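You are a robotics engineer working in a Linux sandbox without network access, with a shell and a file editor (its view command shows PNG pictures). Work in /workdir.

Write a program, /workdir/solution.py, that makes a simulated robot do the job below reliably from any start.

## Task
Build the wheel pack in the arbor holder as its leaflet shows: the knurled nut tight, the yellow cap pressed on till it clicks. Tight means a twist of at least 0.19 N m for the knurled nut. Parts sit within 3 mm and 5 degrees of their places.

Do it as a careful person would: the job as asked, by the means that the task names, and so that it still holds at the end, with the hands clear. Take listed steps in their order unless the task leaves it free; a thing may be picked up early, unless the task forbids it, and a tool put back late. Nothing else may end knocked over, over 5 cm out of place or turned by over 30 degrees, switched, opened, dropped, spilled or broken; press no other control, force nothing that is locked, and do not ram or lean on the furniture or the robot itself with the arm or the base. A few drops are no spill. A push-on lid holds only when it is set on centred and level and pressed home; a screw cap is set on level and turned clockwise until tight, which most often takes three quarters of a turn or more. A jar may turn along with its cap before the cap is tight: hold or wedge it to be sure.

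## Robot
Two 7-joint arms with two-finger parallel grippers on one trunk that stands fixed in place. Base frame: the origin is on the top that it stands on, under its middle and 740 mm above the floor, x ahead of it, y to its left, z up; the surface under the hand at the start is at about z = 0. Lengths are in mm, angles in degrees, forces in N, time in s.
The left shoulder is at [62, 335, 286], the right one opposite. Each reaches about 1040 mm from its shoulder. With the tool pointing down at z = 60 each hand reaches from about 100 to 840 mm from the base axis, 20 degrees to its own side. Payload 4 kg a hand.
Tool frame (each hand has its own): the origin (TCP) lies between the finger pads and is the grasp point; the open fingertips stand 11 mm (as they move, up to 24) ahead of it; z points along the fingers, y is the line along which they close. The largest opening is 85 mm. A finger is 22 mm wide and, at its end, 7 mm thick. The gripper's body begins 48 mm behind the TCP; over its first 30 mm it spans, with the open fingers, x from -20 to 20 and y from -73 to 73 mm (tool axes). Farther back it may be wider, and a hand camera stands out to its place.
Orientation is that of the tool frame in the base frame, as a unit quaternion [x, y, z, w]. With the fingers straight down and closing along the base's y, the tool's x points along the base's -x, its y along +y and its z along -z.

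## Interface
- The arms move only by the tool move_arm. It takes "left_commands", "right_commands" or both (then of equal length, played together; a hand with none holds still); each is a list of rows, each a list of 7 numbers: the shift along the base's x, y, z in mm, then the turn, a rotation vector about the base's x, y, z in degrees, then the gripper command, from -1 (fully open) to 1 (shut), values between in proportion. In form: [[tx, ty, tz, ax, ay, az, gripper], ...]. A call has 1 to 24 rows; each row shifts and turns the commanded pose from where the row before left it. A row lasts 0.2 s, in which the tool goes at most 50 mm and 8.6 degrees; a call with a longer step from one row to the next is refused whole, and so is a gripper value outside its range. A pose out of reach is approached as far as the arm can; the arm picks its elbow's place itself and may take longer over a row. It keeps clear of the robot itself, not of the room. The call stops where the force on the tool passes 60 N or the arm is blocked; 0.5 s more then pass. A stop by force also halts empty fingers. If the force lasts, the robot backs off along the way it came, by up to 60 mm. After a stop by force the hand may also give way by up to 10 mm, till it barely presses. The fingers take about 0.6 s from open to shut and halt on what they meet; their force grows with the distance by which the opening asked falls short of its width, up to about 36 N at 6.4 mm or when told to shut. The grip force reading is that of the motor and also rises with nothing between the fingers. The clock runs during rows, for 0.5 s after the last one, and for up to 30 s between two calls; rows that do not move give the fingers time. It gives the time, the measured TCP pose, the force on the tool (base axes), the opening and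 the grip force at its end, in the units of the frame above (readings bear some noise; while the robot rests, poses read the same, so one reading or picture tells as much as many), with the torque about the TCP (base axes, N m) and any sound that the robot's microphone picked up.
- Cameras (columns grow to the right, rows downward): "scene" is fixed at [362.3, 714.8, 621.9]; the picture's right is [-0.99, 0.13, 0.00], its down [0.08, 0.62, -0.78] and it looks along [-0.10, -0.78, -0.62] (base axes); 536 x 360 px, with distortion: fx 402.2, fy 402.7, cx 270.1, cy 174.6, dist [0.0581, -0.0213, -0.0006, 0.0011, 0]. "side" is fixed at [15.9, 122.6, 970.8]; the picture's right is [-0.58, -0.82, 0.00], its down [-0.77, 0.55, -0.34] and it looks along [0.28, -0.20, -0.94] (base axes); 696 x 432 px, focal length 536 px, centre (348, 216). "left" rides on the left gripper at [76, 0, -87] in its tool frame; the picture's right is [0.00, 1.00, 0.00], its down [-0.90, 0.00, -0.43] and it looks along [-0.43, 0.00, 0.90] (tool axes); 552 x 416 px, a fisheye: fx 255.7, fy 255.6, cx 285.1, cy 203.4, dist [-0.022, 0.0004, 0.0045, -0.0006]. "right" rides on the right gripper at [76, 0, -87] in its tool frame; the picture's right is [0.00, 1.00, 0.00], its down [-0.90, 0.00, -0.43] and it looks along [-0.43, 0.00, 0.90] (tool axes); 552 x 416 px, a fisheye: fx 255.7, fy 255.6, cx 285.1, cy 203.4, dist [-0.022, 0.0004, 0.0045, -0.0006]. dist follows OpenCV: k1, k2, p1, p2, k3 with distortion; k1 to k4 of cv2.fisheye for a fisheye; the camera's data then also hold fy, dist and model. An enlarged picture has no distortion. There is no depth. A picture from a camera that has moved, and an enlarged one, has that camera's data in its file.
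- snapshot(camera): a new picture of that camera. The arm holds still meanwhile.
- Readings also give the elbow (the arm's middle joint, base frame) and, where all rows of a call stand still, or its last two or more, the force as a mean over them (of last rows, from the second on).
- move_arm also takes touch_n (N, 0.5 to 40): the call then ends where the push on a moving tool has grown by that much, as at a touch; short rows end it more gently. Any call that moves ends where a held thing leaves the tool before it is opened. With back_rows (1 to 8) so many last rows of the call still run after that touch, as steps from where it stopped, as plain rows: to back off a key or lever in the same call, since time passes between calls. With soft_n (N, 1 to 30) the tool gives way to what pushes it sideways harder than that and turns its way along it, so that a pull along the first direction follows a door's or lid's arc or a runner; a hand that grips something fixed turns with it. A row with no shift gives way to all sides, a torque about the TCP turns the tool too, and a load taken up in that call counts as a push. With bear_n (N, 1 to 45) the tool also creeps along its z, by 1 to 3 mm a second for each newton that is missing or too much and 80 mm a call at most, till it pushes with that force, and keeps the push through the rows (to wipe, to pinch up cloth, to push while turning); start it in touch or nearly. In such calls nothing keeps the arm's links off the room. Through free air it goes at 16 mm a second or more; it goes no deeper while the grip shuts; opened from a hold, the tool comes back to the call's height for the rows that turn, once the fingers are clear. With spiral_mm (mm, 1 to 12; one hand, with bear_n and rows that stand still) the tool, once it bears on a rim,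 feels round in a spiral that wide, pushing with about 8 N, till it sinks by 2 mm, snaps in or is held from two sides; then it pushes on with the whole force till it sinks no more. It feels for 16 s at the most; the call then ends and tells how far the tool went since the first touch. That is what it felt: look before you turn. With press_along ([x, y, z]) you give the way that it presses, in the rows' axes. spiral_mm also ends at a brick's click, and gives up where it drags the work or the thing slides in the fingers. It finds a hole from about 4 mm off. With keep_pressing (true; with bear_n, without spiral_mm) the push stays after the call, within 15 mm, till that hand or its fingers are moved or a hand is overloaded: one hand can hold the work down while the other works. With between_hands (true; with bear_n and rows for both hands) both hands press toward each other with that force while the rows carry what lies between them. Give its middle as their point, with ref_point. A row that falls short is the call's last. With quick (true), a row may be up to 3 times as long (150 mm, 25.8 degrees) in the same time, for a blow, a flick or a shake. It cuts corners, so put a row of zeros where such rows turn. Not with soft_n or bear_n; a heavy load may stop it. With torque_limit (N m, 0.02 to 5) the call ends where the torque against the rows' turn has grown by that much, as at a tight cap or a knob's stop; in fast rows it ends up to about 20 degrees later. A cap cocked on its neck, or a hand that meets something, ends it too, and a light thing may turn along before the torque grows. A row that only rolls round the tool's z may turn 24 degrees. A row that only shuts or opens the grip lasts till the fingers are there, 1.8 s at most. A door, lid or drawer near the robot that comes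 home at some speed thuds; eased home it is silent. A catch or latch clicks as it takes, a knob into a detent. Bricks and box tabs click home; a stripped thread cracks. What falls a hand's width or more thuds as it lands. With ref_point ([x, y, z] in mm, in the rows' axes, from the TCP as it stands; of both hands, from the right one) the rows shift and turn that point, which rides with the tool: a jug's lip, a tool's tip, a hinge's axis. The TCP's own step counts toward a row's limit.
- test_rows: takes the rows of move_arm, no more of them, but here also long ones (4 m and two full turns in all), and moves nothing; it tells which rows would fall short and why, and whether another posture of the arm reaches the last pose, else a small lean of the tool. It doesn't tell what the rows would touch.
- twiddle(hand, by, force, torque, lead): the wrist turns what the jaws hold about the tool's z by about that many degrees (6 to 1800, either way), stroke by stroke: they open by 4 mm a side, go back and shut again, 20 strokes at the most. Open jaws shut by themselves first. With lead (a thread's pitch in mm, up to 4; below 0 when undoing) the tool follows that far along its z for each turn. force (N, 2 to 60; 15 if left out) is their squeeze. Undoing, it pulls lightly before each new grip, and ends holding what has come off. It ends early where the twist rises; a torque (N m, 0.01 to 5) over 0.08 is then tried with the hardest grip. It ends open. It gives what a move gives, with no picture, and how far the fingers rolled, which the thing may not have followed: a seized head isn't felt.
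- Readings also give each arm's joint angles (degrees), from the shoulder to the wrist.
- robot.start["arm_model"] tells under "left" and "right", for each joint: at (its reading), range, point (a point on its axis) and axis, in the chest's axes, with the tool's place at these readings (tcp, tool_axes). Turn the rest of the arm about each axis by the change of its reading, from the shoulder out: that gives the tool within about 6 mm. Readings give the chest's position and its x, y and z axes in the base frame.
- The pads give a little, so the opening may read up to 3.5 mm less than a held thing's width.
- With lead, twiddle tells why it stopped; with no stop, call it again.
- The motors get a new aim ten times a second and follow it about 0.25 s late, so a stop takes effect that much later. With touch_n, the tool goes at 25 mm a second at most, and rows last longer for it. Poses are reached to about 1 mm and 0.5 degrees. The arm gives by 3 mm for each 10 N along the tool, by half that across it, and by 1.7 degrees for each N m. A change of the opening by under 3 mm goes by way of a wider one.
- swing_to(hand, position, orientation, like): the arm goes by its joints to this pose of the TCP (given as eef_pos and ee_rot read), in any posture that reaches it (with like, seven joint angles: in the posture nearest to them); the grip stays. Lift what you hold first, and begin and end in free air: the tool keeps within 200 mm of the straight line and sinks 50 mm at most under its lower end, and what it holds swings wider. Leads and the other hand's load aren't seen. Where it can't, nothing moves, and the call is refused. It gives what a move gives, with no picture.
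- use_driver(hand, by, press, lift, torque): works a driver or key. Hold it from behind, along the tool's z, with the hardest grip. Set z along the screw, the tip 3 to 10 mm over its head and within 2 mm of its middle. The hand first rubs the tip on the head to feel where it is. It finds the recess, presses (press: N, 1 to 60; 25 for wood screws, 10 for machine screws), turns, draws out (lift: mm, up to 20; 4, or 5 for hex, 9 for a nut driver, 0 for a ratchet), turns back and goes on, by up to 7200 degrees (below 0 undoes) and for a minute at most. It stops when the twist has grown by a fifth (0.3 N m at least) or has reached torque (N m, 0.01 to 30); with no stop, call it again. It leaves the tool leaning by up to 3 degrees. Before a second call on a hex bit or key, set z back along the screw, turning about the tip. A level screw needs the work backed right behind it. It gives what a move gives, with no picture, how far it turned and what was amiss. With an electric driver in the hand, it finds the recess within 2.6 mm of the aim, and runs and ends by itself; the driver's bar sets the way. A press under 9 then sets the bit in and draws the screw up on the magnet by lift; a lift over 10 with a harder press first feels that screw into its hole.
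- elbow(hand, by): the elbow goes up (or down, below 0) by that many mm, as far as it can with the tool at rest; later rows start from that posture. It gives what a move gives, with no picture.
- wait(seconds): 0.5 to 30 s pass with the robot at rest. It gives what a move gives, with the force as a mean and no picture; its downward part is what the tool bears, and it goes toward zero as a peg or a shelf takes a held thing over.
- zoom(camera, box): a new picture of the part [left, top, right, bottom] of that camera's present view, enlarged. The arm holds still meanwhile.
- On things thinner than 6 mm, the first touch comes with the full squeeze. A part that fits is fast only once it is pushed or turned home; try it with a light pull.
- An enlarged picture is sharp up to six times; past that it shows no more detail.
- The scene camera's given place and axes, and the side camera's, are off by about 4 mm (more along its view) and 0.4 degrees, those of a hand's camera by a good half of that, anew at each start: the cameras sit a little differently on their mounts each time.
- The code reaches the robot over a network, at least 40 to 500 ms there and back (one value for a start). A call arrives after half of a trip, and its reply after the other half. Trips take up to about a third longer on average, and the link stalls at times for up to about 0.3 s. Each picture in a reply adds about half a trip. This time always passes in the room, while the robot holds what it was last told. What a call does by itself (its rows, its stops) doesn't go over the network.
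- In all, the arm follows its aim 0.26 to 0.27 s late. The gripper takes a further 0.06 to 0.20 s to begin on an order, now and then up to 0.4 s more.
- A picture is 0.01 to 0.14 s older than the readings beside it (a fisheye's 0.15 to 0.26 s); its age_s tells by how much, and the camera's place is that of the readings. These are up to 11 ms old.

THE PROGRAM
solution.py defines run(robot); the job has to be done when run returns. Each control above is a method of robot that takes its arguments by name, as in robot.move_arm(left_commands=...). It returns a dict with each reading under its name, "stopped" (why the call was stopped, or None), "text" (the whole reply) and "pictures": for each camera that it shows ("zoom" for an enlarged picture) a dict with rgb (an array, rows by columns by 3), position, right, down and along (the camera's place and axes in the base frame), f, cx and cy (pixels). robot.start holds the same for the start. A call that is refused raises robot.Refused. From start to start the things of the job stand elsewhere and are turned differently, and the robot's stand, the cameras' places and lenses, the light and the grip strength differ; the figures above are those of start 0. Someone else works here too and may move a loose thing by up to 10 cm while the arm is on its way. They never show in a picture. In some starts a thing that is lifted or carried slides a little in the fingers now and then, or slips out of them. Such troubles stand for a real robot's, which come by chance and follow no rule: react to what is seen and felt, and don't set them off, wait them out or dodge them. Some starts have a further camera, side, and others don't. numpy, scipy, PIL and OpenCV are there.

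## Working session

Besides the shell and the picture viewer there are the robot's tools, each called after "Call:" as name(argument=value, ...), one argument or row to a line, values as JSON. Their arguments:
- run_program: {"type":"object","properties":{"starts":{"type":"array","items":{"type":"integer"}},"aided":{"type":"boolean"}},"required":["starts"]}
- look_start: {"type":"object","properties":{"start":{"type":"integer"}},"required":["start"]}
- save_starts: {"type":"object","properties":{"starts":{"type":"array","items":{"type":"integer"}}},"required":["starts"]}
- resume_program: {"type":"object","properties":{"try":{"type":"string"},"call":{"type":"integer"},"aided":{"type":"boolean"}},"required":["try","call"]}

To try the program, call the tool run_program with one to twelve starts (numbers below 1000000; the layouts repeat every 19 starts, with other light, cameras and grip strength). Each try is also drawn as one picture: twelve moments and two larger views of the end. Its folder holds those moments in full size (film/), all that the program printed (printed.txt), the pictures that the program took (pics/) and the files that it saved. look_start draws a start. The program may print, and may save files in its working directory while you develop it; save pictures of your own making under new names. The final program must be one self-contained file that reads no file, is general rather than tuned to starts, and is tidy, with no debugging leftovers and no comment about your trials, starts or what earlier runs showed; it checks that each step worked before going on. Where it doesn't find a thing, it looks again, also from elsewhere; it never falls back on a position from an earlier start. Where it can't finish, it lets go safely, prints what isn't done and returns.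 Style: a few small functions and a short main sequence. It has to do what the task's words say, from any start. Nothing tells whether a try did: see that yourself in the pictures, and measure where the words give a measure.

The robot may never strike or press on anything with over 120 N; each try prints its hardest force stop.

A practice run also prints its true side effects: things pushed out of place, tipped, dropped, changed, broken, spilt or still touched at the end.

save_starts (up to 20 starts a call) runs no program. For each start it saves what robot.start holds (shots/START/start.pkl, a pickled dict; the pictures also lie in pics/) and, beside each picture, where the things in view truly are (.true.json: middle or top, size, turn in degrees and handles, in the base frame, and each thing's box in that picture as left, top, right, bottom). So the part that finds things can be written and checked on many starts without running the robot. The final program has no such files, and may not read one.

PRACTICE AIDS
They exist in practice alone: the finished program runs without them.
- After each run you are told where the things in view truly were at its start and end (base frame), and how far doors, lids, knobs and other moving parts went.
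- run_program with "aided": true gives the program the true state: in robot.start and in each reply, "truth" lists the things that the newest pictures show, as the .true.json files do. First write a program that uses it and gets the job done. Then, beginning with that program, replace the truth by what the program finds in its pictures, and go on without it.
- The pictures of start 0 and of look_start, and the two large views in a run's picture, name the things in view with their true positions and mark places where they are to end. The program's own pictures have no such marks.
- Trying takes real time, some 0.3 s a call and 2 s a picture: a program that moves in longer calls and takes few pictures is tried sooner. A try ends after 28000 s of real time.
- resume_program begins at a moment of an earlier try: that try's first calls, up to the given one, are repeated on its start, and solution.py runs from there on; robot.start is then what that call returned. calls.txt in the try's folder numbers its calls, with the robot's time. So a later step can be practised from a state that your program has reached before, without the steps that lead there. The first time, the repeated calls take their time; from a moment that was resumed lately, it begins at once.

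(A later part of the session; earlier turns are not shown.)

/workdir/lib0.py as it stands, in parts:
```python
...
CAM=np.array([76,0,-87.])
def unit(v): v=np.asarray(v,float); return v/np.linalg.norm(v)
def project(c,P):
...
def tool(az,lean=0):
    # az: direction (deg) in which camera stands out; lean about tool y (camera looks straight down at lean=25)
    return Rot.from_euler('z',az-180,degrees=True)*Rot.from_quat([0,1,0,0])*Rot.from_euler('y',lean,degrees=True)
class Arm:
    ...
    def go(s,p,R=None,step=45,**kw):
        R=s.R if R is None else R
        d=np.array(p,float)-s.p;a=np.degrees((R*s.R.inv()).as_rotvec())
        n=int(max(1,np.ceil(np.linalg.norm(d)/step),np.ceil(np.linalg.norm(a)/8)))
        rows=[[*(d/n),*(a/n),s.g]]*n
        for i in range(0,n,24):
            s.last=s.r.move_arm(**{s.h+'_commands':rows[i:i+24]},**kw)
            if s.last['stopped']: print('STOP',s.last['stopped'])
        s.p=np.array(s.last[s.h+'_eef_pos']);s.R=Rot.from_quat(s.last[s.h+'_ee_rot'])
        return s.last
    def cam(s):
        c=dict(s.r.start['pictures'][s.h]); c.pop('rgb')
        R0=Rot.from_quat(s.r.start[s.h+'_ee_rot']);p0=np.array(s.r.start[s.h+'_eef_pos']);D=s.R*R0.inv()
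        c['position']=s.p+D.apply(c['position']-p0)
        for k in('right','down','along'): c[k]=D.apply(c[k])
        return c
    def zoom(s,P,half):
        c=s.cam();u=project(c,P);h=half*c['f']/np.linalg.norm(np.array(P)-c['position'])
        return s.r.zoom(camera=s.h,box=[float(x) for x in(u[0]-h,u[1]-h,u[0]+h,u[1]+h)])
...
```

View /tmp/a.png

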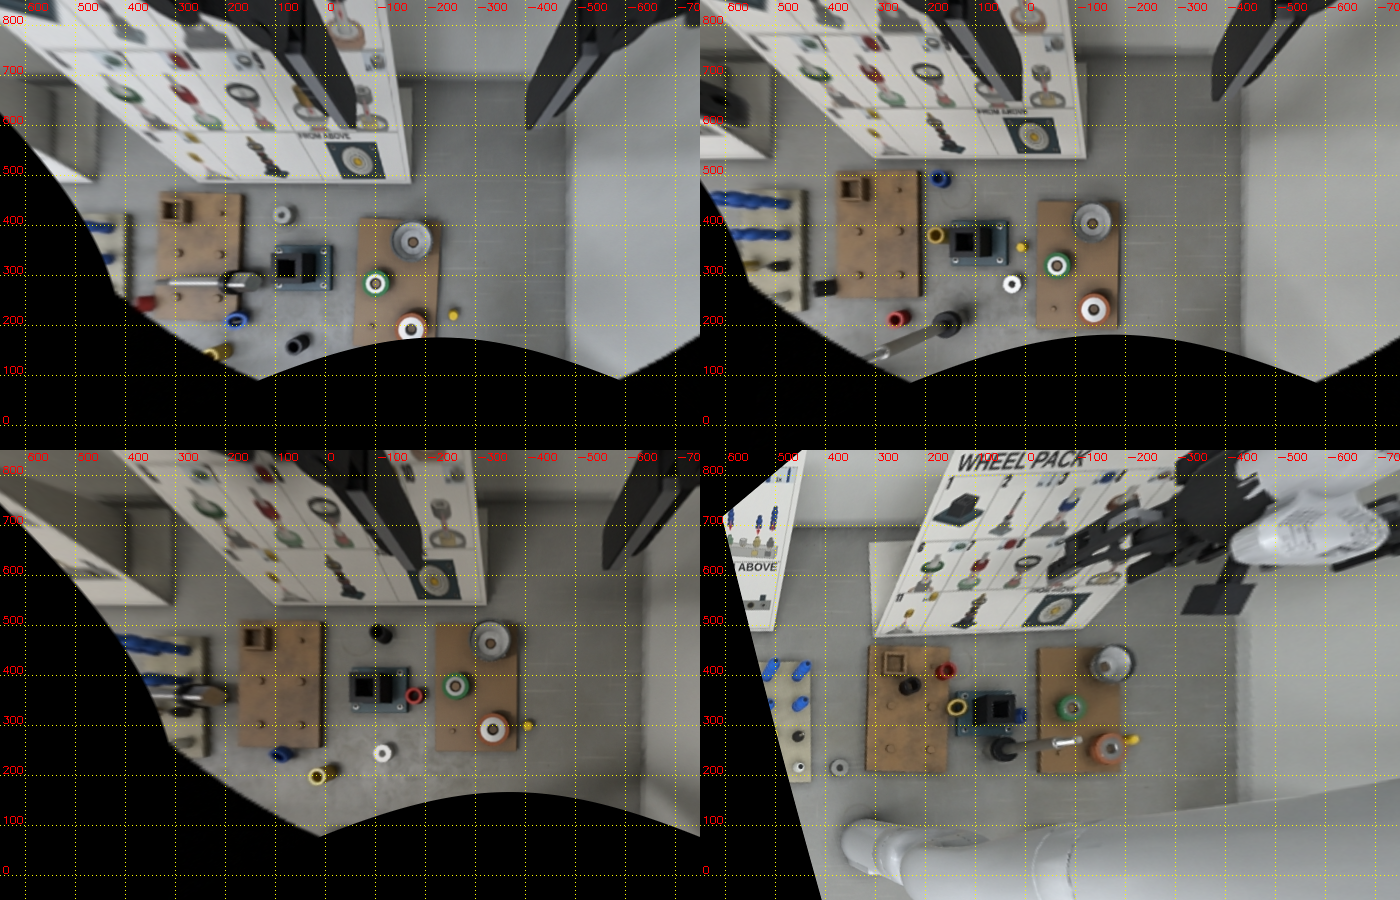

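```bash
cd /workdir; cat >> lib0.py <<'E'
def frame(z,x):
    z=unit(z);x=unit(np.array(x,float)-z*(np.array(x)@z));return Rot.from_matrix(np.stack([x,np.cross(z,x),z],1))
def fk(m,q,chest=(0,0,285.8)):
    R=np.eye(3);t=np.zeros(3);pts=[]
    for a,p,x,v in zip(m['at'],m['point'],m['axis'],q):
        p=np.array(p);pts.append(R@p+t+chest)
        D=Rot.from_rotvec(unit(x)*np.radians(v-a)).as_matrix()
        t=t+R@(p-D@p);R=R@D
    return R@m['tcp']+t+chest, R@np.array(m['tool_axes']).T, np.array(pts)
def ik(m,p,R,q0,q3=0):
    from scipy.optimize import least_squares
    def f(x):
        q=np.insert(x,2,q3);a,B,_=fk(m,q);return np.r_[a-p,300*Rot.from_matrix(B@R.as_matrix().T).as_rotvec()]
    r=least_squares(f,np.delete(q0,2));return np.insert(r.x,2,q3),r.cost
def swivel(m,q):
    _,_,P=fk(m,q);a=unit(P[5]-P[1]);e=P[3]-P[1];u=unit(np.array([0,0,1])-a*a[2]);return np.degrees(np.arctan2(e@np.cross(a,u),e@u))
E
python3 - <<'E'
from lib0 import *
for i in range(19):
    s=pickle.load(open(f'shots/{i}/start.pkl','rb'))
    print(i,s['right_elbow'],s['right_joint angles'],round(swivel(s['arm_model']['right'],s['right_joint angles'])),'|',s['left_joint angles'],round(swivel(s['arm_model']['left'],s['left_joint angles'])))
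for h in('left','right'):
    p,R,P=fk(s['arm_model'][h],np.zeros(7));print(p.round(1),R.round(2),P.round(1),sep='\n')
E
cat > solution.py <<'E'
import sys; sys.path.insert(0,'/workdir')
from lib0 import *
def run(robot):
    L=Arm(robot,'left');R=Arm(robot,'right');M=robot.start['arm_model']
    log=[]
    def keep(r,tag):
        log.append((tag,{k:v for k,v in r.items()}))
    def show(A,tag=''):
        r=A.last;q=r[A.h+'_joint angles'];print(tag,r['t'],A.p,q,r[A.h+'_elbow'],round(swivel(M[A.h],q)),(fk(M[A.h],q)[0]-A.p).round(1),r['stopped'])
    def swing(A,p,Rr,q3=0):
        q,c=ik(M[A.h],np.array(p,float),Rr,A.last[A.h+'_joint angles'],q3)
        print('want',q.round(1),round(c,2))
        A.last=robot.swing_to(hand=A.h,position=list(map(float,p)),orientation=Rr.as_quat().tolist(),like=q.tolist())
        A.p=np.array(A.last[A.h+'_eef_pos']);A.R=Rot.from_quat(A.last[A.h+'_ee_rot']);show(A,'swing')
    L.go([380,220,230],tool(180));show(L)
    swing(R,[400,-300,300],tool(180))
    for p in([400,-300,300],[400,-300,200],[400,-300,100],[320,-300,100],[400,-300,100],[400,-300,300],[400,-100,300],[400,-300,300]):
        R.go(p,tool(180));show(R)
    for k in range(3): R.go(R.p);show(R,'still')
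    Rr=frame([0,1,-0.2],[0,0,1])
    p=np.array([380,-110,370])-Rr.apply(CAM)
    swing(R,[380,-200,300],frame([0,1,-1],[0,0,1]))
    swing(R,p,Rr)
    keep(R.zoom([380,220,350],150),'side')
    keep(R.zoom([380,220,260],70),'side_close')
    L.go(L.p,tool(90));show(L)
    keep(R.zoom([380,220,350],150),'front')
    for g in(-1,-0.5,0,0.3,0.6,1):
        L.g=g; r=L.go(L.p); r=robot.wait(seconds=0.5); print(g,r['left_grip_width'],r['left_gripper_force'],r['left_eef_pos'],r['left_ee_rot'])
        keep(r,'state')
        keep(R.zoom([380,220,265],80),f'open{g}')
        keep(robot.snapshot(camera='left'),f'own{g}')
    pickle.dump(log,open('log.pkl','wb'))
E
```

```text
0 [166.8, -426.8, 680.6] [-38.2, 20.7, -73.8, 97.8, 20.4, 77.0, 140.7] 27 | [19.7, 23.4, -19.3, 79.3, 7.7, 78.6, 141.0] -10
1 [173.0, -480.3, 662.7] [124.0, -27.3, 78.3, 93.9, 26.7, 91.7, 133.8] 42 | [0.3, 21.5, -37.0, 90.9, 13.4, 72.0, 140.5] -16
2 [243.7, -75.0, 562.2] [-127.3, -47.5, -76.6, 96.5, -46.1, 95.3, -128.7] -68 | [-0.5, 23.8, -42.3, 86.9, 16.2, 75.6, 136.6] -20
3 [195.3, -264.3, 680.9] [29.7, 19.9, 69.0, 86.2, -18.5, 86.5, -140.7] -26 | [44.1, 31.6, 5.6, 52.7, -3.0, 95.8, 140.4] 3
4 [182.0, -385.0, 682.6] [-21.1, 19.0, -58.0, 89.7, 16.2, 80.3, 141.7] 21 | [14.8, 9.0, -24.7, 88.6, 3.8, 83.3, 140.3] -5
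5 [170.2, -359.8, 690.9] [-11.3, 16.5, -46.2, 83.9, 11.9, 84.6, 145.2] 16 | [2.6, 21.7, -36.7, 85.4, 13.1, 77.2, 139.7] -16
6 [148.5, -560.9, 624.1] [109.1, -37.3, 74.6, 99.4, 35.7, 91.7, 143.0] 56 | [29.0, 42.0, -14.7, 49.9, 9.8, 89.1, 139.7] -12
7 [186.9, -416.6, 679.0] [-30.6, 22.2, -71.5, 90.7, 21.2, 82.4, 137.6] 29 | [-0.5, 15.0, -31.9, 84.2, 7.9, 83.0, 148.4] -11
8 [126.0, -358.8, 698.8] [-18.4, 10.1, -41.3, 96.7, 6.9, 75.7, 155.8] 9 | [-13.4, 23.2, -35.4, 90.3, 14.0, 71.0, 155.6] -16
9 [246.4, -455.3, 640.9] [-31.5, 33.0, -69.9, 86.7, 31.1, 82.0, 140.2] 39 | [16.5, 9.6, -23.9, 86.7, 3.9, 84.6, 139.5] -6
10 [223.1, -315.0, 677.2] [7.7, 23.2, -33.4, 82.6, 12.8, 78.0, 138.4] 16 | [-11.3, 11.3, -37.5, 89.4, 6.9, 81.7, 153.4] -10
11 [158.2, -422.5, 684.4] [-39.2, 19.2, -73.1, 97.4, 18.8, 77.4, 142.8] 25 | [27.3, 13.3, -16.2, 82.4, 3.6, 84.8, 136.5] -5
12 [107.0, -437.3, 688.3] [108.2, -16.9, 79.4, 99.1, 16.7, 84.3, 149.0] 25 | [11.4, 23.7, -29.5, 82.4, 11.7, 76.9, 138.6] -14
13 [238.4, -451.5, 648.2] [-32.5, 31.4, -67.9, 88.7, 29.4, 79.9, 142.4] 36 | [22.3, 22.8, -17.3, 68.1, 6.6, 90.1, 141.6] -9
14 [75.6, -129.0, 657.3] [-96.5, -27.8, -54.8, 109.6, -22.4, 87.5, -133.9] -44 | [38.7, 28.3, -0.1, 58.2, 0.0, 93.5, 141.2] -1
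15 [238.8, -476.9, 637.3] [-36.6, 34.3, -79.4, 83.4, 33.6, 89.5, 139.0] 45 | [12.6, 25.2, -29.0, 84.1, 12.5, 73.8, 137.2] -15
16 [165.3, -371.9, 693.6] [-16.8, 15.7, -45.8, 98.9, 11.9, 70.3, 148.1] 14 | [-32.2, 27.0, -74.4, 99.4, 27.0, 74.6, 131.9] -33
17 [111.7, -356.5, 700.9] [-20.3, 8.6, -42.4, 91.6, 5.8, 82.1, 157.4] 8 | [-4.2, 19.2, -37.7, 95.0, 12.3, 70.0, 143.8] -15
18 [228.4, -210.7, 651.2] [38.4, 28.7, 72.5, 85.8, -27.4, 85.3, -145.7] -36 | [24.2, 24.3, -17.0, 65.8, 6.9, 90.8, 140.3] -10
[  60.   328.7 1330.4]
[[-1. -0.  0.]
 [ 0. -1. -0.]
 [ 0. -0.  1.]]
[[  60.   330.   157.5]
 [  60.   335.4  285.8]
 [  60.   341.7  496.2]
 [  60.   335.4  706.6]
 [  60.   329.   915. ]
 [  60.   328.8 1020.9]
 [  60.   328.7 1188.4]]
[  59.9 -328.6 1330.5]
[[-1.  0. -0.]
 [-0. -1. -0.]
 [-0. -0.  1.]]
[[  60.  -330.   157.5]
 [  60.  -335.3  285.8]
 [  60.  -341.7  496.2]
 [  60.  -335.4  706.6]
 [  60.  -329.   915.1]
 [  60.  -328.9 1021. ]
 [  59.9 -328.6 1188.5]]
```

Call:
run_program(
  starts=[6],
  aided=true,
)

```text
start 6: the program crashed; ended at 29 s after 16 calls; force stops 0; side effects: none; picture: runs/005_start6/film.png
truly, at the start (base frame, mm): wheel arbor middle [352.0, 288.0, 23.0], turned 0.0 degrees; blue spacer middle [238.0, 79.0, 14.0], turned 134.0 degrees; wide grinding wheel middle [290.0, -335.0, 30.0], turned -90.0 degrees; black spacer middle [473.0, -115.0, 12.0], turned -9.0 degrees; narrow grinding wheel middle [370.0, -265.0, 28.0], turned -90.0 degrees; red spacer middle [353.0, -181.0, 9.0], turned -126.0 degrees; cup grinding wheel middle [450.0, -330.0, 38.0], turned -90.0 degrees; brass bush middle [199.0, -3.0, 14.0], turned 140.0 degrees; knurled nut middle [241.0, -119.0, 8.0], turned -63.0 degrees; thread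 cap middle [296.0, -401.0, 9.0], turned 124.0 degrees; wheel carton middle [678.0, -65.0, 440.0], turned -94.0 degrees; wheel carton middle [674.0, 68.0, 440.0], turned -86.0 degrees; wheel pack leaflet middle [629.0, -110.0, 133.0], turned -90.0 degrees; wheel carton middle [682.0, 200.0, 440.0], turned -90.0 degrees; wheel board middle [370.0, -300.0, 15.0], turned -90.0 degrees; spacer board middle [376.0, 86.0, 13.0], turned -91.0 degrees
truly, at the end (base frame, mm): wheel arbor middle [352.0, 288.0, 23.0], turned 0.0 degrees; blue spacer middle [238.0, 79.0, 14.0], turned 134.0 degrees; wide grinding wheel middle [290.0, -335.0, 30.0], turned -90.0 degrees; black spacer middle [473.0, -115.0, 12.0], turned -9.0 degrees; narrow grinding wheel middle [370.0, -265.0, 28.0], turned -90.0 degrees; red spacer middle [353.0, -181.0, 9.0], turned -126.0 degrees; cup grinding wheel middle [450.0, -330.0, 38.0], turned -90.0 degrees; brass bush middle [199.0, -3.0, 14.0], turned 140.0 degrees; knurled nut middle [241.0, -119.0, 8.0], turned -63.0 degrees; thread cap middle [296.0, -401.0, 9.0], turned 124.0 degrees; medium hose middle [380.0, 266.0, 42.0], turned -91.0 degrees; long hose middle [440.0, 266.0, 51.0], turned -91.0 degrees; longest hose middle [440.0, 325.0, 60.0], turned -90.0 degrees; needle nozzle middle [320.0, 265.0, 37.0], turned -90.0 degrees; short hose middle [380.0, 325.0, 34.0], turned -90.0 degrees; flare nozzle middle [320.0, 326.0, 30.0], turned -90.0 degrees
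[7.5, 5.7, 2.8, 101.8, -0.1, 72.7, 175.2] [102.4, -329.5, 702.1] 0 [ 0.  -0.   0.4] None
 9.9 [ 401.7 -297.5  201.7] [6.7, 12.4, 1.9, 113.8, -0.6, 54.0, 175.9] [148.0, -327.4, 693.6] 0 [ 0.2 -0.1 -0.1] None
 11.1 [ 397.1 -302.3   97.2] [-4.1, 24.3, -11.0, 123.3, 8.1, 33.2, 167.1] [230.8, -348.5, 669.3] 5 [-0.1 -0.2  0.2] None
 12.2 [ 321.4 -297.5  101. ] [-9.1, 17.4, -19.2, 136.3, 12.4, 27.1, 159.6] [181.3, -355.7, 687.5] 7 [-0.2 -0.1 -0.1] None
 13.3 [ 401.2 -304.1  100. ] [-12.3, 25.8, -21.5, 121.7, 15.8, 35.6, 159.7] [238.8, -374.9, 667.4] 10 [ 0.6 -0.2  0.2] None
 15.0 [ 399.5 -295.4  301.5] [-19.6, 6.9, -28.5, 101.2, 3.6, 72.5, 170.3] [104.1, -350.5, 703.5] 5 [-0.3  0.5  0.1] None
 17.4 [ 398.2 -103.   297.9] [6.6, 18.2, -36.6, 90.3, 10.9, 75.2, 135.8] [186.8, -322.4, 686.7] 14 [0.4 0.4 0.2] None
 19.9 [ 400.  -296.2  300.2] [-20.7, 7.3, -29.4, 101.1, 3.7, 72.4, 170.3] [104.7, -355.2, 704.8] 5 [ 0.5 -0.2  0.1] None
still 20.8 [ 400.  -296.3  300.1] [-20.7, 7.3, -29.4, 101.1, 3.7, 72.4, 170.3] [104.7, -355.2, 704.8] 5 [ 0.5 -0.1  0.2] None
still 21.7 [ 400.  -296.3  300.1] [-20.7, 7.3, -29.4, 101.1, 3.7, 72.4, 170.3] [104.7, -355.2, 704.8] 5 [ 0.5 -0.1  0.2] None
still 22.6 [ 400.  -296.3  300.1] [-20.7, 7.3, -29.4, 101.1, 3.7, 72.4, 170.3] [104.7, -355.2, 704.8] 5 [ 0.5 -0.1  0.2] None
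want [-15.7  10.3   0.  114.9 -44.7  75.5 125.7] 0.0
swing 25.9 [ 380.1 -199.8  300. ] [-16.2, 10.4, -0.9, 114.6, -44.3, 75.5, 125.2] [129.4, -355.7, 699.9] 0 [-0.3  0.5  0.1] None
want [ -2.5  32.8   0.  130.2 -84.2  79.9 162.7] 0.0
swing 28.9 [380.4 -39.  278.3] [-2.8, 32.9, -0.6, 129.9, -84.2, 79.7, 162.6] [289.3, -347.7, 640.7] 1 [0.3 0.4 0.4] None
Traceback (most recent call last):
  File "solution.py", line 24, in run
    keep(R.zoom([380,220,350],150),'side')
         ~~~~~~^^^^^^^^^^^^^^^^^^^
  File "/workdir/lib0.py", line 43, in zoom
    return s.r.zoom(camera=s.h,box=[float(x) for x in(u[0]-h,u[1]-h,u[0]+h,u[1]+h)])
           ~~~~~~~~^^^^^^^^^^^^^^^^^^^^^^^^^^^^^^^^^^^^^^^^^^^^^^^^^^^^^^^^^^^^^^^^^
Refused: -61.36364160137826 is not a number from 0 to 416
```

```bash
cd /workdir; python3 - <<'E'
s=open('lib0.py').read()
s=s.replace("box=[float(x) for x in(u[0]-h,u[1]-h,u[0]+h,u[1]+h)]","box=np.clip([u[0]-h,u[1]-h,u[0]+h,u[1]+h],0,[552,416,552,416]).tolist()")
s=s.replace("        s.p=np.array(s.last[s.h+'_eef_pos']);s.R=Rot.from_quat(s.last[s.h+'_ee_rot'])\n        return s.last","        s.p=np.array(p,float);s.R=R\n        if s.last['stopped']: s.p=np.array(s.last[s.h+'_eef_pos']);s.R=Rot.from_quat(s.last[s.h+'_ee_rot'])\n        return s.last")
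open('lib0.py','w').write(s)
s=open('solution.py').read()
s=s.replace("print(tag,r['t'],A.p,q,","print(tag,r['t'],(r[A.h+'_eef_pos']-A.p).round(1),np.degrees((Rot.from_quat(r[A.h+'_ee_rot'])*A.R.inv()).as_rotvec()).round(1),q,")
s=s.replace("np.array([380,-110,370])","np.array([380,-140,400])").replace("[0,1,-0.2]","[0,1,0.1]")
s=s.replace("for k in range(3): R.go(R.p);show(R,'still')","R.go(R.p);show(R,'still')")
s=s.replace("swing(R,p,Rr)","swing(R,p,Rr)\n    keep(robot.snapshot(camera='right'),'all')").replace("[380,220,230]","[380,220,270]").replace("[380,220,350]","[380,220,370]").replace("[380,220,260]","[380,220,300]").replace("[380,220,265]","[380,220,305]")
open('solution.py','w').write(s)
E
cat > last.sh <<'E'
#!/bin/bash
ls -d /workdir/runs/* | tail -${1:-1}
E
chmod +x last.sh
```

```text
(no output)
```

Call:
run_program(
  starts=[6],
  aided=true,
)

```text
start 6: the program crashed; ended at 25 s after 13 calls; force stops 0; side effects: none; picture: runs/006_start6/film.png
truly, at the start (base frame, mm): wheel arbor middle [352.0, 288.0, 23.0], turned 0.0 degrees; blue spacer middle [238.0, 79.0, 14.0], turned 134.0 degrees; wide grinding wheel middle [290.0, -335.0, 30.0], turned -90.0 degrees; black spacer middle [473.0, -115.0, 12.0], turned -9.0 degrees; narrow grinding wheel middle [370.0, -265.0, 28.0], turned -90.0 degrees; red spacer middle [353.0, -181.0, 9.0], turned -126.0 degrees; cup grinding wheel middle [450.0, -330.0, 38.0], turned -90.0 degrees; brass bush middle [199.0, -3.0, 14.0], turned 140.0 degrees; knurled nut middle [241.0, -119.0, 8.0], turned -63.0 degrees; thread cap middle [296.0, -401.0, 9.0], turned 124.0 degrees; wheel carton middle [678.0, -65.0, 440.0], turned -94.0 degrees; wheel carton middle [674.0, 68.0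, 440.0], turned -86.0 degrees; wheel pack leaflet middle [629.0, -110.0, 133.0], turned -90.0 degrees; wheel carton middle [682.0, 200.0, 440.0], turned -90.0 degrees; wheel board middle [370.0, -300.0, 15.0], turned -90.0 degrees; spacer board middle [376.0, 86.0, 13.0], turned -91.0 degrees
truly, at the end (base frame, mm): wheel arbor middle [352.0, 288.0, 23.0], turned 0.0 degrees; blue spacer middle [238.0, 79.0, 14.0], turned 134.0 degrees; wide grinding wheel middle [290.0, -335.0, 30.0], turned -90.0 degrees; black spacer middle [473.0, -115.0, 12.0], turned -9.0 degrees; narrow grinding wheel middle [370.0, -265.0, 28.0], turned -90.0 degrees; red spacer middle [353.0, -181.0, 9.0], turned -126.0 degrees; cup grinding wheel middle [450.0, -330.0, 38.0], turned -90.0 degrees; brass bush middle [199.0, -3.0, 14.0], turned 140.0 degrees; knurled nut middle [241.0, -119.0, 8.0], turned -63.0 degrees; thread cap middle [296.0, -401.0, 9.0], turned 124.0 degrees; long hose middle [440.0, 266.0, 51.0], turned -91.0 degrees; medium hose middle [380.0, 266.0, 42.0], turned -91.0 degrees; longest hose middle [440.0, 325.0, 60.0], turned -90.0 degrees; needle nozzle middle [320.0, 265.0, 37.0], turned -90.0 degrees; short hose middle [380.0, 325.0, 34.0], turned -90.0 degrees; flare nozzle middle [320.0, 326.0, 30.0], turned -90.0 degrees
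.1] [4.0, 7.2, -16.5, 106.7, 2.1, 66.3, 158.7] [110.3, 333.1, 702.1] -3 [-2.4  0.4 -1.6] None
want [  4.8   5.7   0.  101.9   0.   72.4 175.2] 0.0
swing 7.7 [0. 0. 0.] [0. 0. 0.] [8.9, 5.5, 4.4, 102.1, -0.2, 72.3, 175.7] [97.8, -331.9, 704.9] 0 [0.2 0.  0. ] None
 8.6 [-0.6  0.2  0.2] [ 0.1  0.2 -0.3] [8.8, 5.6, 4.5, 101.9, -0.6, 72.7, 175.5] [100.8, -330.3, 706.7] 0 [-0.5  0.2  0.6] None
 9.8 [0.9 3.3 1.3] [ 0.3  0.2 -0.3] [4.1, 12.3, -1.0, 114.0, -0.2, 53.8, 174.8] [149.1, -329.7, 696.7] 1 [0.8 2.8 1.4] None
 11.1 [-1.1  0.4  0.1] [ 0.5  0.1 -0.3] [-4.0, 24.1, -11.1, 122.8, 7.4, 33.8, 167.4] [230.8, -345.1, 671.2] 5 [-1.1  0.5  0.1] None
 12.2 [0.  3.2 0.7] [ 0.5 -0.2 -0.3] [-9.1, 17.6, -19.1, 136.1, 11.7, 27.5, 160.2] [182.3, -355.7, 687.5] 7 [0.1 3.1 0.5] None
 13.3 [ 1.5 -1.1  0. ] [ 0.5  0.3 -0.3] [-12.0, 25.7, -21.2, 121.9, 15.0, 35.1, 160.0] [237.8, -373.9, 667.4] 10 [ 1.8 -1.5 -0.1] None
 14.9 [0.2 3.5 2.1] [ 0.5 -0.1 -0.3] [-19.7, 7.0, -27.9, 100.9, 3.0, 72.7, 170.8] [105.1, -350.5, 703.5] 5 [0.3 4.1 2.5] None
 17.4 [-1.8  0.8 -0.3] [ 0.5  0.1 -0.3] [7.1, 18.1, -36.2, 90.0, 10.6, 75.2, 135.0] [185.8, -321.4, 686.7] 14 [-1.2  0.4 -0.2] None
 19.8 [-0.9  4.5  0.1] [ 0.5  0.1 -0.3] [-20.4, 7.2, -28.9, 101.2, 3.2, 72.5, 170.5] [105.2, -354.3, 705.4] 5 [-0.9  4.8  0.2] None
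still 21.5 [-1.6  3.7  0. ] [ 0.5  0.1 -0.3] [-20.5, 7.1, -28.8, 101.3, 3.1, 72.5, 170.7] [103.0, -354.4, 706.6] 5 [-1.6  4.   0.2] None
want [-15.7  10.3   0.  114.9 -44.7  75.5 125.7] 0.0
swing 24.7 [0. 0. 0.] [0. 0. 0.] [-17.0, 10.4, -1.4, 114.8, -44.5, 75.5, 125.6] [130.4, -354.7, 698.8] 1 [0.1 0.3 0.2] None
want [ -4.4  39.2   0.  130.8 -86.6  96.4 170. ] 0.0
Traceback (most recent call last):
  File "solution.py", line 23, in run
    swing(R,p,Rr)
    ~~~~~^^^^^^^^
  File "solution.py", line 13, in swing
    A.last=robot.swing_to(hand=A.h,position=list(map(float,p)),orientation=Rr.as_quat().tolist(),like=q.tolist())
           ~~~~~~~~~~~~~~^^^^^^^^^^^^^^^^^^^^^^^^^^^^^^^^^^^^^^^^^^^^^^^^^^^^^^^^^^^^^^^^^^^^^^^^^^^^^^^^^^^^^^^^
Refused: it found no way there; nothing moved
```

```bash
cd /workdir; cat > solution.py <<'E'
import sys; sys.path.insert(0,'/workdir')
from lib0 import *
def run(robot):
    L=Arm(robot,'left');R=Arm(robot,'right');M=robot.start['arm_model']
    log=[]
    def keep(r,tag):
        log.append((tag,{k:v for k,v in r.items()}))
    def show(A,tag=''):
        r=A.last;q=r[A.h+'_joint angles'];print(tag,r['t'],(r[A.h+'_eef_pos']-A.p).round(1),np.degrees((Rot.from_quat(r[A.h+'_ee_rot'])*A.R.inv()).as_rotvec()).round(1),q,r['stopped'])
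    def swing(A,p,Rr,q3=0):
        q,c=ik(M[A.h],np.array(p,float),Rr,A.last[A.h+'_joint angles'],q3)
        A.last=robot.swing_to(hand=A.h,position=list(map(float,p)),orientation=Rr.as_quat().tolist(),like=q.tolist())
        A.p=np.array(p,float);A.R=Rr;show(A,'swing')
    swing(L,[380,300,200],tool(180))
    swing(R,[400,-300,300],tool(180))
    swing(R,[380,-200,300],frame([0,1,-1],[0,0,1]))
    swing(R,[380,-39,240],frame([0,1,-0.1],[0,0,1]))
    keep(robot.snapshot(camera='right'),'all')
    keep(R.zoom([380,300,330],150),'side')
    keep(R.zoom([380,300,240],70),'side_close')
    L.go(L.p,tool(90));show(L)
    keep(R.zoom([380,300,330],150),'front')
    for g in(-1,-0.5,0,0.3,0.6,1):
        L.g=g; r=L.go(L.p); r=robot.wait(seconds=0.5); print(g,r['left_grip_width'],r['left_gripper_force'],r['left_eef_pos'],r['left_ee_rot'])
        keep(r,'state')
        keep(R.zoom([380,300,240],80),f'open{g}')
        keep(robot.snapshot(camera='left'),f'own{g}')
    pickle.dump(log,open('log.pkl','wb'))
    R.go([380,-250,300],frame([0,1,-1],[0,0,1]))
    swing(L,[370,0,260],tool(180))
    for d in([0,0,-40],[1,0,0],[1,0,0],[1,0,0],[-1,0,0],[-1,0,0],[-1,0,0],[0,1,0],[0,1,0],[0,1,0],[0,-1,0],[0,-1,0],[0,-1,0],[0,0,-40],[0,0,-40]):
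        L.go(L.p+d);show(L,str(d))
    for d in([0,0,40],[0,0,40],[0,0,-40],[0,0,-40]):
        L.go(L.p+d,step=5);show(L,'slow'+str(d))
    for d in([0,0,40],[0,0,40],[0,0,-40],[0,0,-40]):
        L.go(L.p+d,touch_n=5);show(L,'touch'+str(d))
    L.last=robot.wait(seconds=3);show(L,'wait')
E
```

```text
(no output)
```

Call:
run_program(
  starts=[6],
  aided=true,
)

```text
start 6: the program ran to its end; ended at 82 s after 59 calls; force stops 0; side effects: none; picture: runs/007_start6/film.png
truly, at the start (base frame, mm): wheel arbor middle [352.0, 288.0, 23.0], turned 0.0 degrees; blue spacer middle [238.0, 79.0, 14.0], turned 134.0 degrees; wide grinding wheel middle [290.0, -335.0, 30.0], turned -90.0 degrees; black spacer middle [473.0, -115.0, 12.0], turned -9.0 degrees; narrow grinding wheel middle [370.0, -265.0, 28.0], turned -90.0 degrees; red spacer middle [353.0, -181.0, 9.0], turned -126.0 degrees; cup grinding wheel middle [450.0, -330.0, 38.0], turned -90.0 degrees; brass bush middle [199.0, -3.0, 14.0], turned 140.0 degrees; knurled nut middle [241.0, -119.0, 8.0], turned -63.0 degrees; thread cap middle [296.0, -401.0, 9.0], turned 124.0 degrees; wheel carton middle [678.0, -65.0, 440.0], turned -94.0 degrees; wheel carton middle [674.0, 68.0, 440.0], turned -86.0 degrees; wheel pack leaflet middle [629.0, -110.0, 133.0], turned -90.0 degrees; wheel carton middle [682.0, 200.0, 440.0], turned -90.0 degrees; wheel board middle [370.0, -300.0, 15.0], turned -90.0 degrees; spacer board middle [376.0, 86.0, 13.0], turned -91.0 degrees
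truly, at the end (base frame, mm): wheel arbor middle [352.0, 288.0, 23.0], turned 0.0 degrees; blue spacer middle [238.0, 79.0, 14.0], turned 134.0 degrees; wide grinding wheel middle [290.0, -335.0, 30.0], turned -90.0 degrees; black spacer middle [473.0, -115.0, 12.0], turned -9.0 degrees; narrow grinding wheel middle [370.0, -265.0, 28.0], turned -90.0 degrees; red spacer middle [353.0, -181.0, 9.0], turned -126.0 degrees; cup grinding wheel middle [450.0, -330.0, 38.0], turned -90.0 degrees; brass bush middle [199.0, -3.0, 14.0], turned 140.0 degrees; knurled nut middle [241.0, -119.0, 8.0], turned -63.0 degrees; thread cap middle [296.0, -401.0, 9.0], turned 124.0 degrees; spacer board middle [376.0, 86.0, 13.0], turned -91.0 degrees; wheel pack leaflet middle [629.0, -110.0, 133.0], turned -90.0 degrees; medium hose middle [380.0, 266.0, 42.0], turned -91.0 degrees; long hose middle [440.0, 266.0, 51.0], turned -91.0 degrees; needle nozzle middle [320.0, 265.0, 37.0], turned -90.0 degrees; wheel board middle [370.0, -300.0, 15.0], turned -90.0 degrees
  0.1] [ 0.1  0.  -0.1] [83.7, 29.3, 58.0, 89.3, -25.3, 75.7, 157.5] None
[0, 0, -40] 48.2 [-0.2  2.1  1.3] [ 0.1  0.  -0.1] [83.1, 31.7, 57.3, 94.0, -27.9, 70.1, 160.2] None
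[1, 0, 0] 49.1 [-0.4  1.8  1.6] [ 0.1  0.  -0.1] [82.9, 31.7, 57.2, 93.8, -27.9, 70.1, 160.2] None
[1, 0, 0] 49.9 [-0.5  1.3  0.2] [ 0.1  0.  -0.1] [82.8, 31.9, 57.0, 93.7, -28.1, 70.0, 160.3] None
[1, 0, 0] 50.8 [-0.1  1.2  0.1] [ 0.1  0.  -0.1] [82.5, 32.0, 56.9, 93.5, -28.1, 70.1, 160.4] None
[-1, 0, 0] 51.7 [0.1 0.3 0.2] [ 0.1  0.  -0.1] [82.7, 32.0, 56.9, 93.6, -28.1, 70.1, 160.2] None
[-1, 0, 0] 52.6 [ 0.  -0.4  0.6] [ 0.1  0.  -0.1] [82.8, 31.9, 56.9, 93.6, -28.0, 70.1, 160.0] None
[-1, 0, 0] 53.5 [-0.2 -0.1  1.3] [ 0.1  0.  -0.1] [83.1, 31.7, 57.0, 93.7, -27.9, 70.1, 159.8] None
[0, 1, 0] 54.3 [-0.2  0.2  0.5] [ 0.1  0.  -0.1] [83.0, 31.7, 56.9, 94.0, -27.9, 69.9, 160.0] None
[0, 1, 0] 55.2 [-0.3 -0.8  0.6] [ 0.1  0.  -0.1] [83.0, 31.7, 56.9, 94.0, -27.9, 69.9, 160.0] None
[0, 1, 0] 56.1 [-0.1  0.5  0.2] [ 0.1  0.  -0.1] [82.9, 31.5, 56.9, 94.3, -27.7, 69.7, 160.2] None
[0, -1, 0] 57.0 [0.4 0.6 0.3] [ 0.1  0.  -0.1] [82.8, 31.6, 56.8, 94.1, -27.8, 69.8, 160.1] None
[0, -1, 0] 57.8 [ 0.2 -0.1  0.2] [ 0.1  0.  -0.1] [82.8, 31.7, 56.7, 93.9, -27.8, 69.8, 160.0] None
[0, -1, 0] 58.7 [ 0.3 -0.3 -0.1] [ 0.1  0.  -0.1] [82.8, 31.8, 56.7, 93.7, -27.9, 69.9, 159.8] None
[0, 0, -40] 59.5 [-1.1 -0.  -0.9] [ 0.2  0.1 -0.1] [81.1, 34.2, 53.5, 97.8, -30.1, 63.8, 161.6] None
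[0, 0, -40] 60.4 [-1.   0.2 -2.6] [ 0.2  0.1 -0.1] [77.2, 36.2, 46.9, 101.0, -30.9, 56.8, 161.9] None
slow[0, 0, 40] 62.7 [-1.8 -0.4  1.2] [ 0.   0.  -0.1] [79.1, 32.6, 49.5, 97.7, -27.4, 62.6, 159.0] None
slow[0, 0, 40] 64.9 [ 0.4 -0.1  1.2] [ 0.1  0.  -0.1] [79.4, 29.6, 50.1, 93.5, -24.0, 68.3, 156.1] None
slow[0, 0, -40] 67.2 [-0.5  0.2  0.2] [ 0.1  0.  -0.1] [78.4, 32.5, 48.6, 97.6, -26.9, 62.4, 158.7] None
slow[0, 0, -40] 69.5 [-0.7  0.8 -0.5] [ 0.1  0.1 -0.1] [76.8, 35.8, 46.4, 100.9, -30.3, 56.8, 161.4] None
touch[0, 0, 40] 71.7 [-0.6  0.7 -0.3] [ 0.1  0.  -0.1] [78.6, 32.6, 48.9, 97.8, -27.2, 62.3, 159.0] None
touch[0, 0, 40] 74.0 [-0.9  0.3  1.5] [ 0.1  0.  -0.1] [79.9, 29.6, 50.8, 93.8, -24.2, 68.4, 156.4] None
touch[0, 0, -40] 76.3 [0.3 1.  2.5] [ 0.1  0.  -0.1] [78.7, 32.5, 49.4, 97.4, -27.2, 63.0, 159.0] None
touch[0, 0, -40] 78.5 [-1.3  1.3  4.1] [ 0.1  0.  -0.1] [77.6, 35.5, 47.6, 100.8, -30.5, 57.5, 161.8] None
wait 82.2 [-1.2  1.5  4.2] [ 0.1  0.  -0.1] [77.6, 35.5, 47.6, 100.8, -30.5, 57.5, 161.8] None
```

```bash
cd /workdir; head -12 runs/007_start6/printed.txt; cat > /tmp/g.py <<'E'
import sys; sys.path.insert(0,'/workdir')
from lib0 import *
log=pickle.load(open('/workdir/runs/007_start6/log.pkl','rb'))
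D={t:r for t,r in log}
def rect(c,p,R,ax,h=(-130,130),v=(-260,40),res=0.4):
    H,V=np.meshgrid(np.arange(*h,res),np.arange(*v,res))
    e=np.eye(3)[ax]
    P=p+R.apply((H[...,None]*e+V[...,None]*[0,0,1]).reshape(-1,3)).reshape(H.shape+(3,))
    u=project(c,P).astype(np.float32); im=cv2.remap(c['rgb'],u[...,0],u[...,1],cv2.INTER_CUBIC)
    im=(255*(im/255.)**0.6).astype(np.uint8)
    for x in range(h[0]//20*20+20,h[1],20):
        k=int((x-h[0])/res); im[::4,k]=(255,0,0); cv2.putText(im,str(x),(k+1,10),0,0.35,(255,255,0))
    for x in range(v[0]//20*20+20,v[1],20):
        k=int((x-v[0])/res); im[k,::4]=(255,0,0); cv2.putText(im,str(x),(0,k-1),0,0.35,(255,255,0))
    return im
st=[r for t,r in log if t=='state']
p=np.array(st[0]['left_eef_pos']);R=Rot.from_quat(st[0]['left_ee_rot'])
a=rect(D['side']['pictures']['zoom'],np.array([380,300,200.]),tool(180),0)
b=rect(D['front']['pictures']['zoom'],p,R,1)
c=[rect(D[f'open{g}']['pictures']['zoom'],p,R,1,(-80,80),(-110,40)) for g in(-1,0,0.3,1)]
W=np.hstack([a,b,np.vstack(c[:2]),]) 
W=np.hstack([a,b,np.vstack([c[1],c[3]])])
cv2.imwrite('/tmp/a.png',W[...,::-1])
E
python3 /tmp/g.py
```

```text
swing 3.9 [-0.5  0.3  0.5] [ 0.1  0.2 -0.2] [2.3, 9.9, -3.3, 117.4, 0.8, 52.9, 174.2] None
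swing 9.4 [-0.2 -0.1 -0.1] [-0.1  0.   0.2] [8.2, 5.6, 3.6, 102.0, -0.3, 72.4, 175.7] None
swing 12.7 [ 0.1 -0.5  0.3] [-0.1  0.1  0.3] [-13.2, 10.3, 2.9, 114.8, -44.8, 76.1, 126.1] None
swing 16.1 [-0.2  0.3 -0.2] [-0.1  0.2 -0. ] [-8.8, 45.3, -7.7, 130.7, -85.6, 79.1, 175.0] None
 20.2 [-0.6 -0.6 -0.9] [-0.4 -0.4  2.2] [-34.4, 80.9, -127.5, 116.9, 62.6, 117.3, 175.4] None
-1 85.1 0.1 [378.9, 299.1, 199.1] [0.694, 0.72, 0.001, 0.002]
-0.5 64.3 0.1 [378.9, 299.1, 199.1] [0.694, 0.72, 0.001, 0.002]
0 42.5 0.0 [378.9, 299.1, 199.1] [0.694, 0.72, 0.001, 0.002]
0.3 30.1 0.1 [379.0, 299.1, 199.1] [0.694, 0.72, 0.001, 0.002]
0.6 16.9 0.1 [379.0, 299.1, 199.1] [0.694, 0.72, 0.001, 0.002]
1 0.0 14.8 [378.9, 299.1, 199.1] [0.694, 0.72, 0.001, 0.002]
swing 47.3 [-0.3 -0.   0.1] [ 0.1  0.  -0.1] [83.7, 29.3, 58.0, 89.3, -25.3, 75.7, 157.5] None
```

View /tmp/a.png

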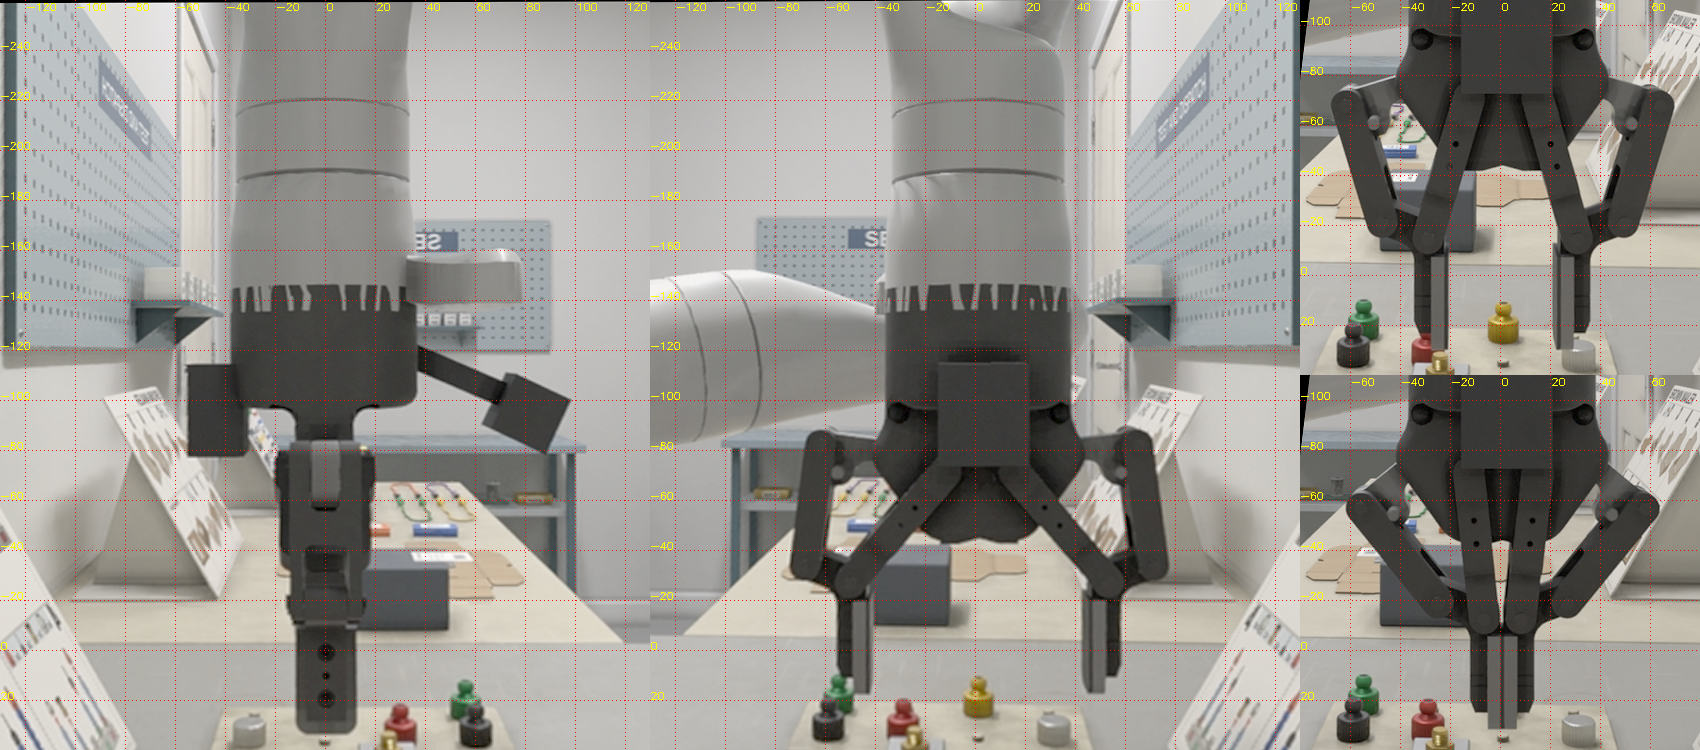

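```bash
mkdir -p /workdir/src; cd /workdir
cat > collect.py <<'E'
import sys; sys.path.insert(0,'/workdir')
from lib0 import *
S={'left':np.array([60,330,285.8]),'right':np.array([60,-330,285.8])}
SG={'left':np.array([-1,1,1,1,1,1,1]),'right':np.array([1,1,-1,1,-1,1,-1])}
def ik0(h,p,R):
    w=np.array(p)-309.5*R.apply([0,0,1])-S[h];d=np.linalg.norm(w)
    q4=np.pi-np.arccos((420.8**2+314.3**2-d*d)/(2*420.8*314.3));q1=np.arctan2(w[1],w[0])
    q2=np.arccos(w[2]/d)-np.arccos((420.8**2+d*d-314.3**2)/(2*420.8*d))
    e=(Rot.from_euler('ZY',[q1,q2+q4]).inv()*R*Rot.from_euler('z',np.pi)).as_euler('ZYZ')
    return np.degrees([q1,q2,0,q4,*e])*SG[h]
def run(robot):
    L=Arm(robot,'left');R=Arm(robot,'right')
    log=[('start',robot.start)]
    def swing(A,p,Rr):
        q=ik0(A.h,p,Rr)
        A.last=robot.swing_to(hand=A.h,position=list(map(float,p)),orientation=Rr.as_quat().tolist(),like=q.tolist())
        A.p=np.array(p,float);A.R=Rr
        if A.last['stopped'] or np.abs(q-A.last[A.h+'_joint angles']).max()>15: print('swing',A.h,q.round(),A.last[A.h+'_joint angles'],A.last['stopped'])
    things={}
    def note(r):
        for t in r.get('truth',[]): things[t['name']]=t
    note(robot.start)
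    def shoot(A):
        r=robot.zoom(camera=A.h,box=[180,18,390,240]);note(r)
        log.append(('survey',A.h,{k:v for k,v in A.last.items() if k!='truth'},r['pictures']['zoom']))
        c=A.cam()
        for n,t in things.items():
            if n.split()[-1] not in('spacer','bush','nut','cap','arbor'): continue
            u=project(c,t['centre'])
            if abs(c['position'][1]-t['centre'][1])<125 and 35<u[1]<225:
                r=A.zoom(t['centre'],110 if 'arbor' in n else 45)
                log.append((n,A.h,None,r['pictures']['zoom']))
    swing(L,[330,300,330],tool(-90))
    swing(R,[330,-280,330],tool(90))
    swing(R,[260,-300,300],tool(20));shoot(R)
    for p in([380,-220,300],[260,-140,300],[380,-60,300]):
        R.go(p,tool(20));shoot(R)
    swing(R,[210,-320,420],tool(20))
    swing(L,[260,500,300],tool(-10));shoot(L)
    for p in([380,420,300],[260,340,300],[380,260,300],[260,180,300],[380,100,300],[260,20,300]):
        L.go(p,tool(-10));shoot(L)
    pickle.dump((log,things),open('log.pkl','wb'))
E
cp collect.py solution.py
```

```text
(no output)
```

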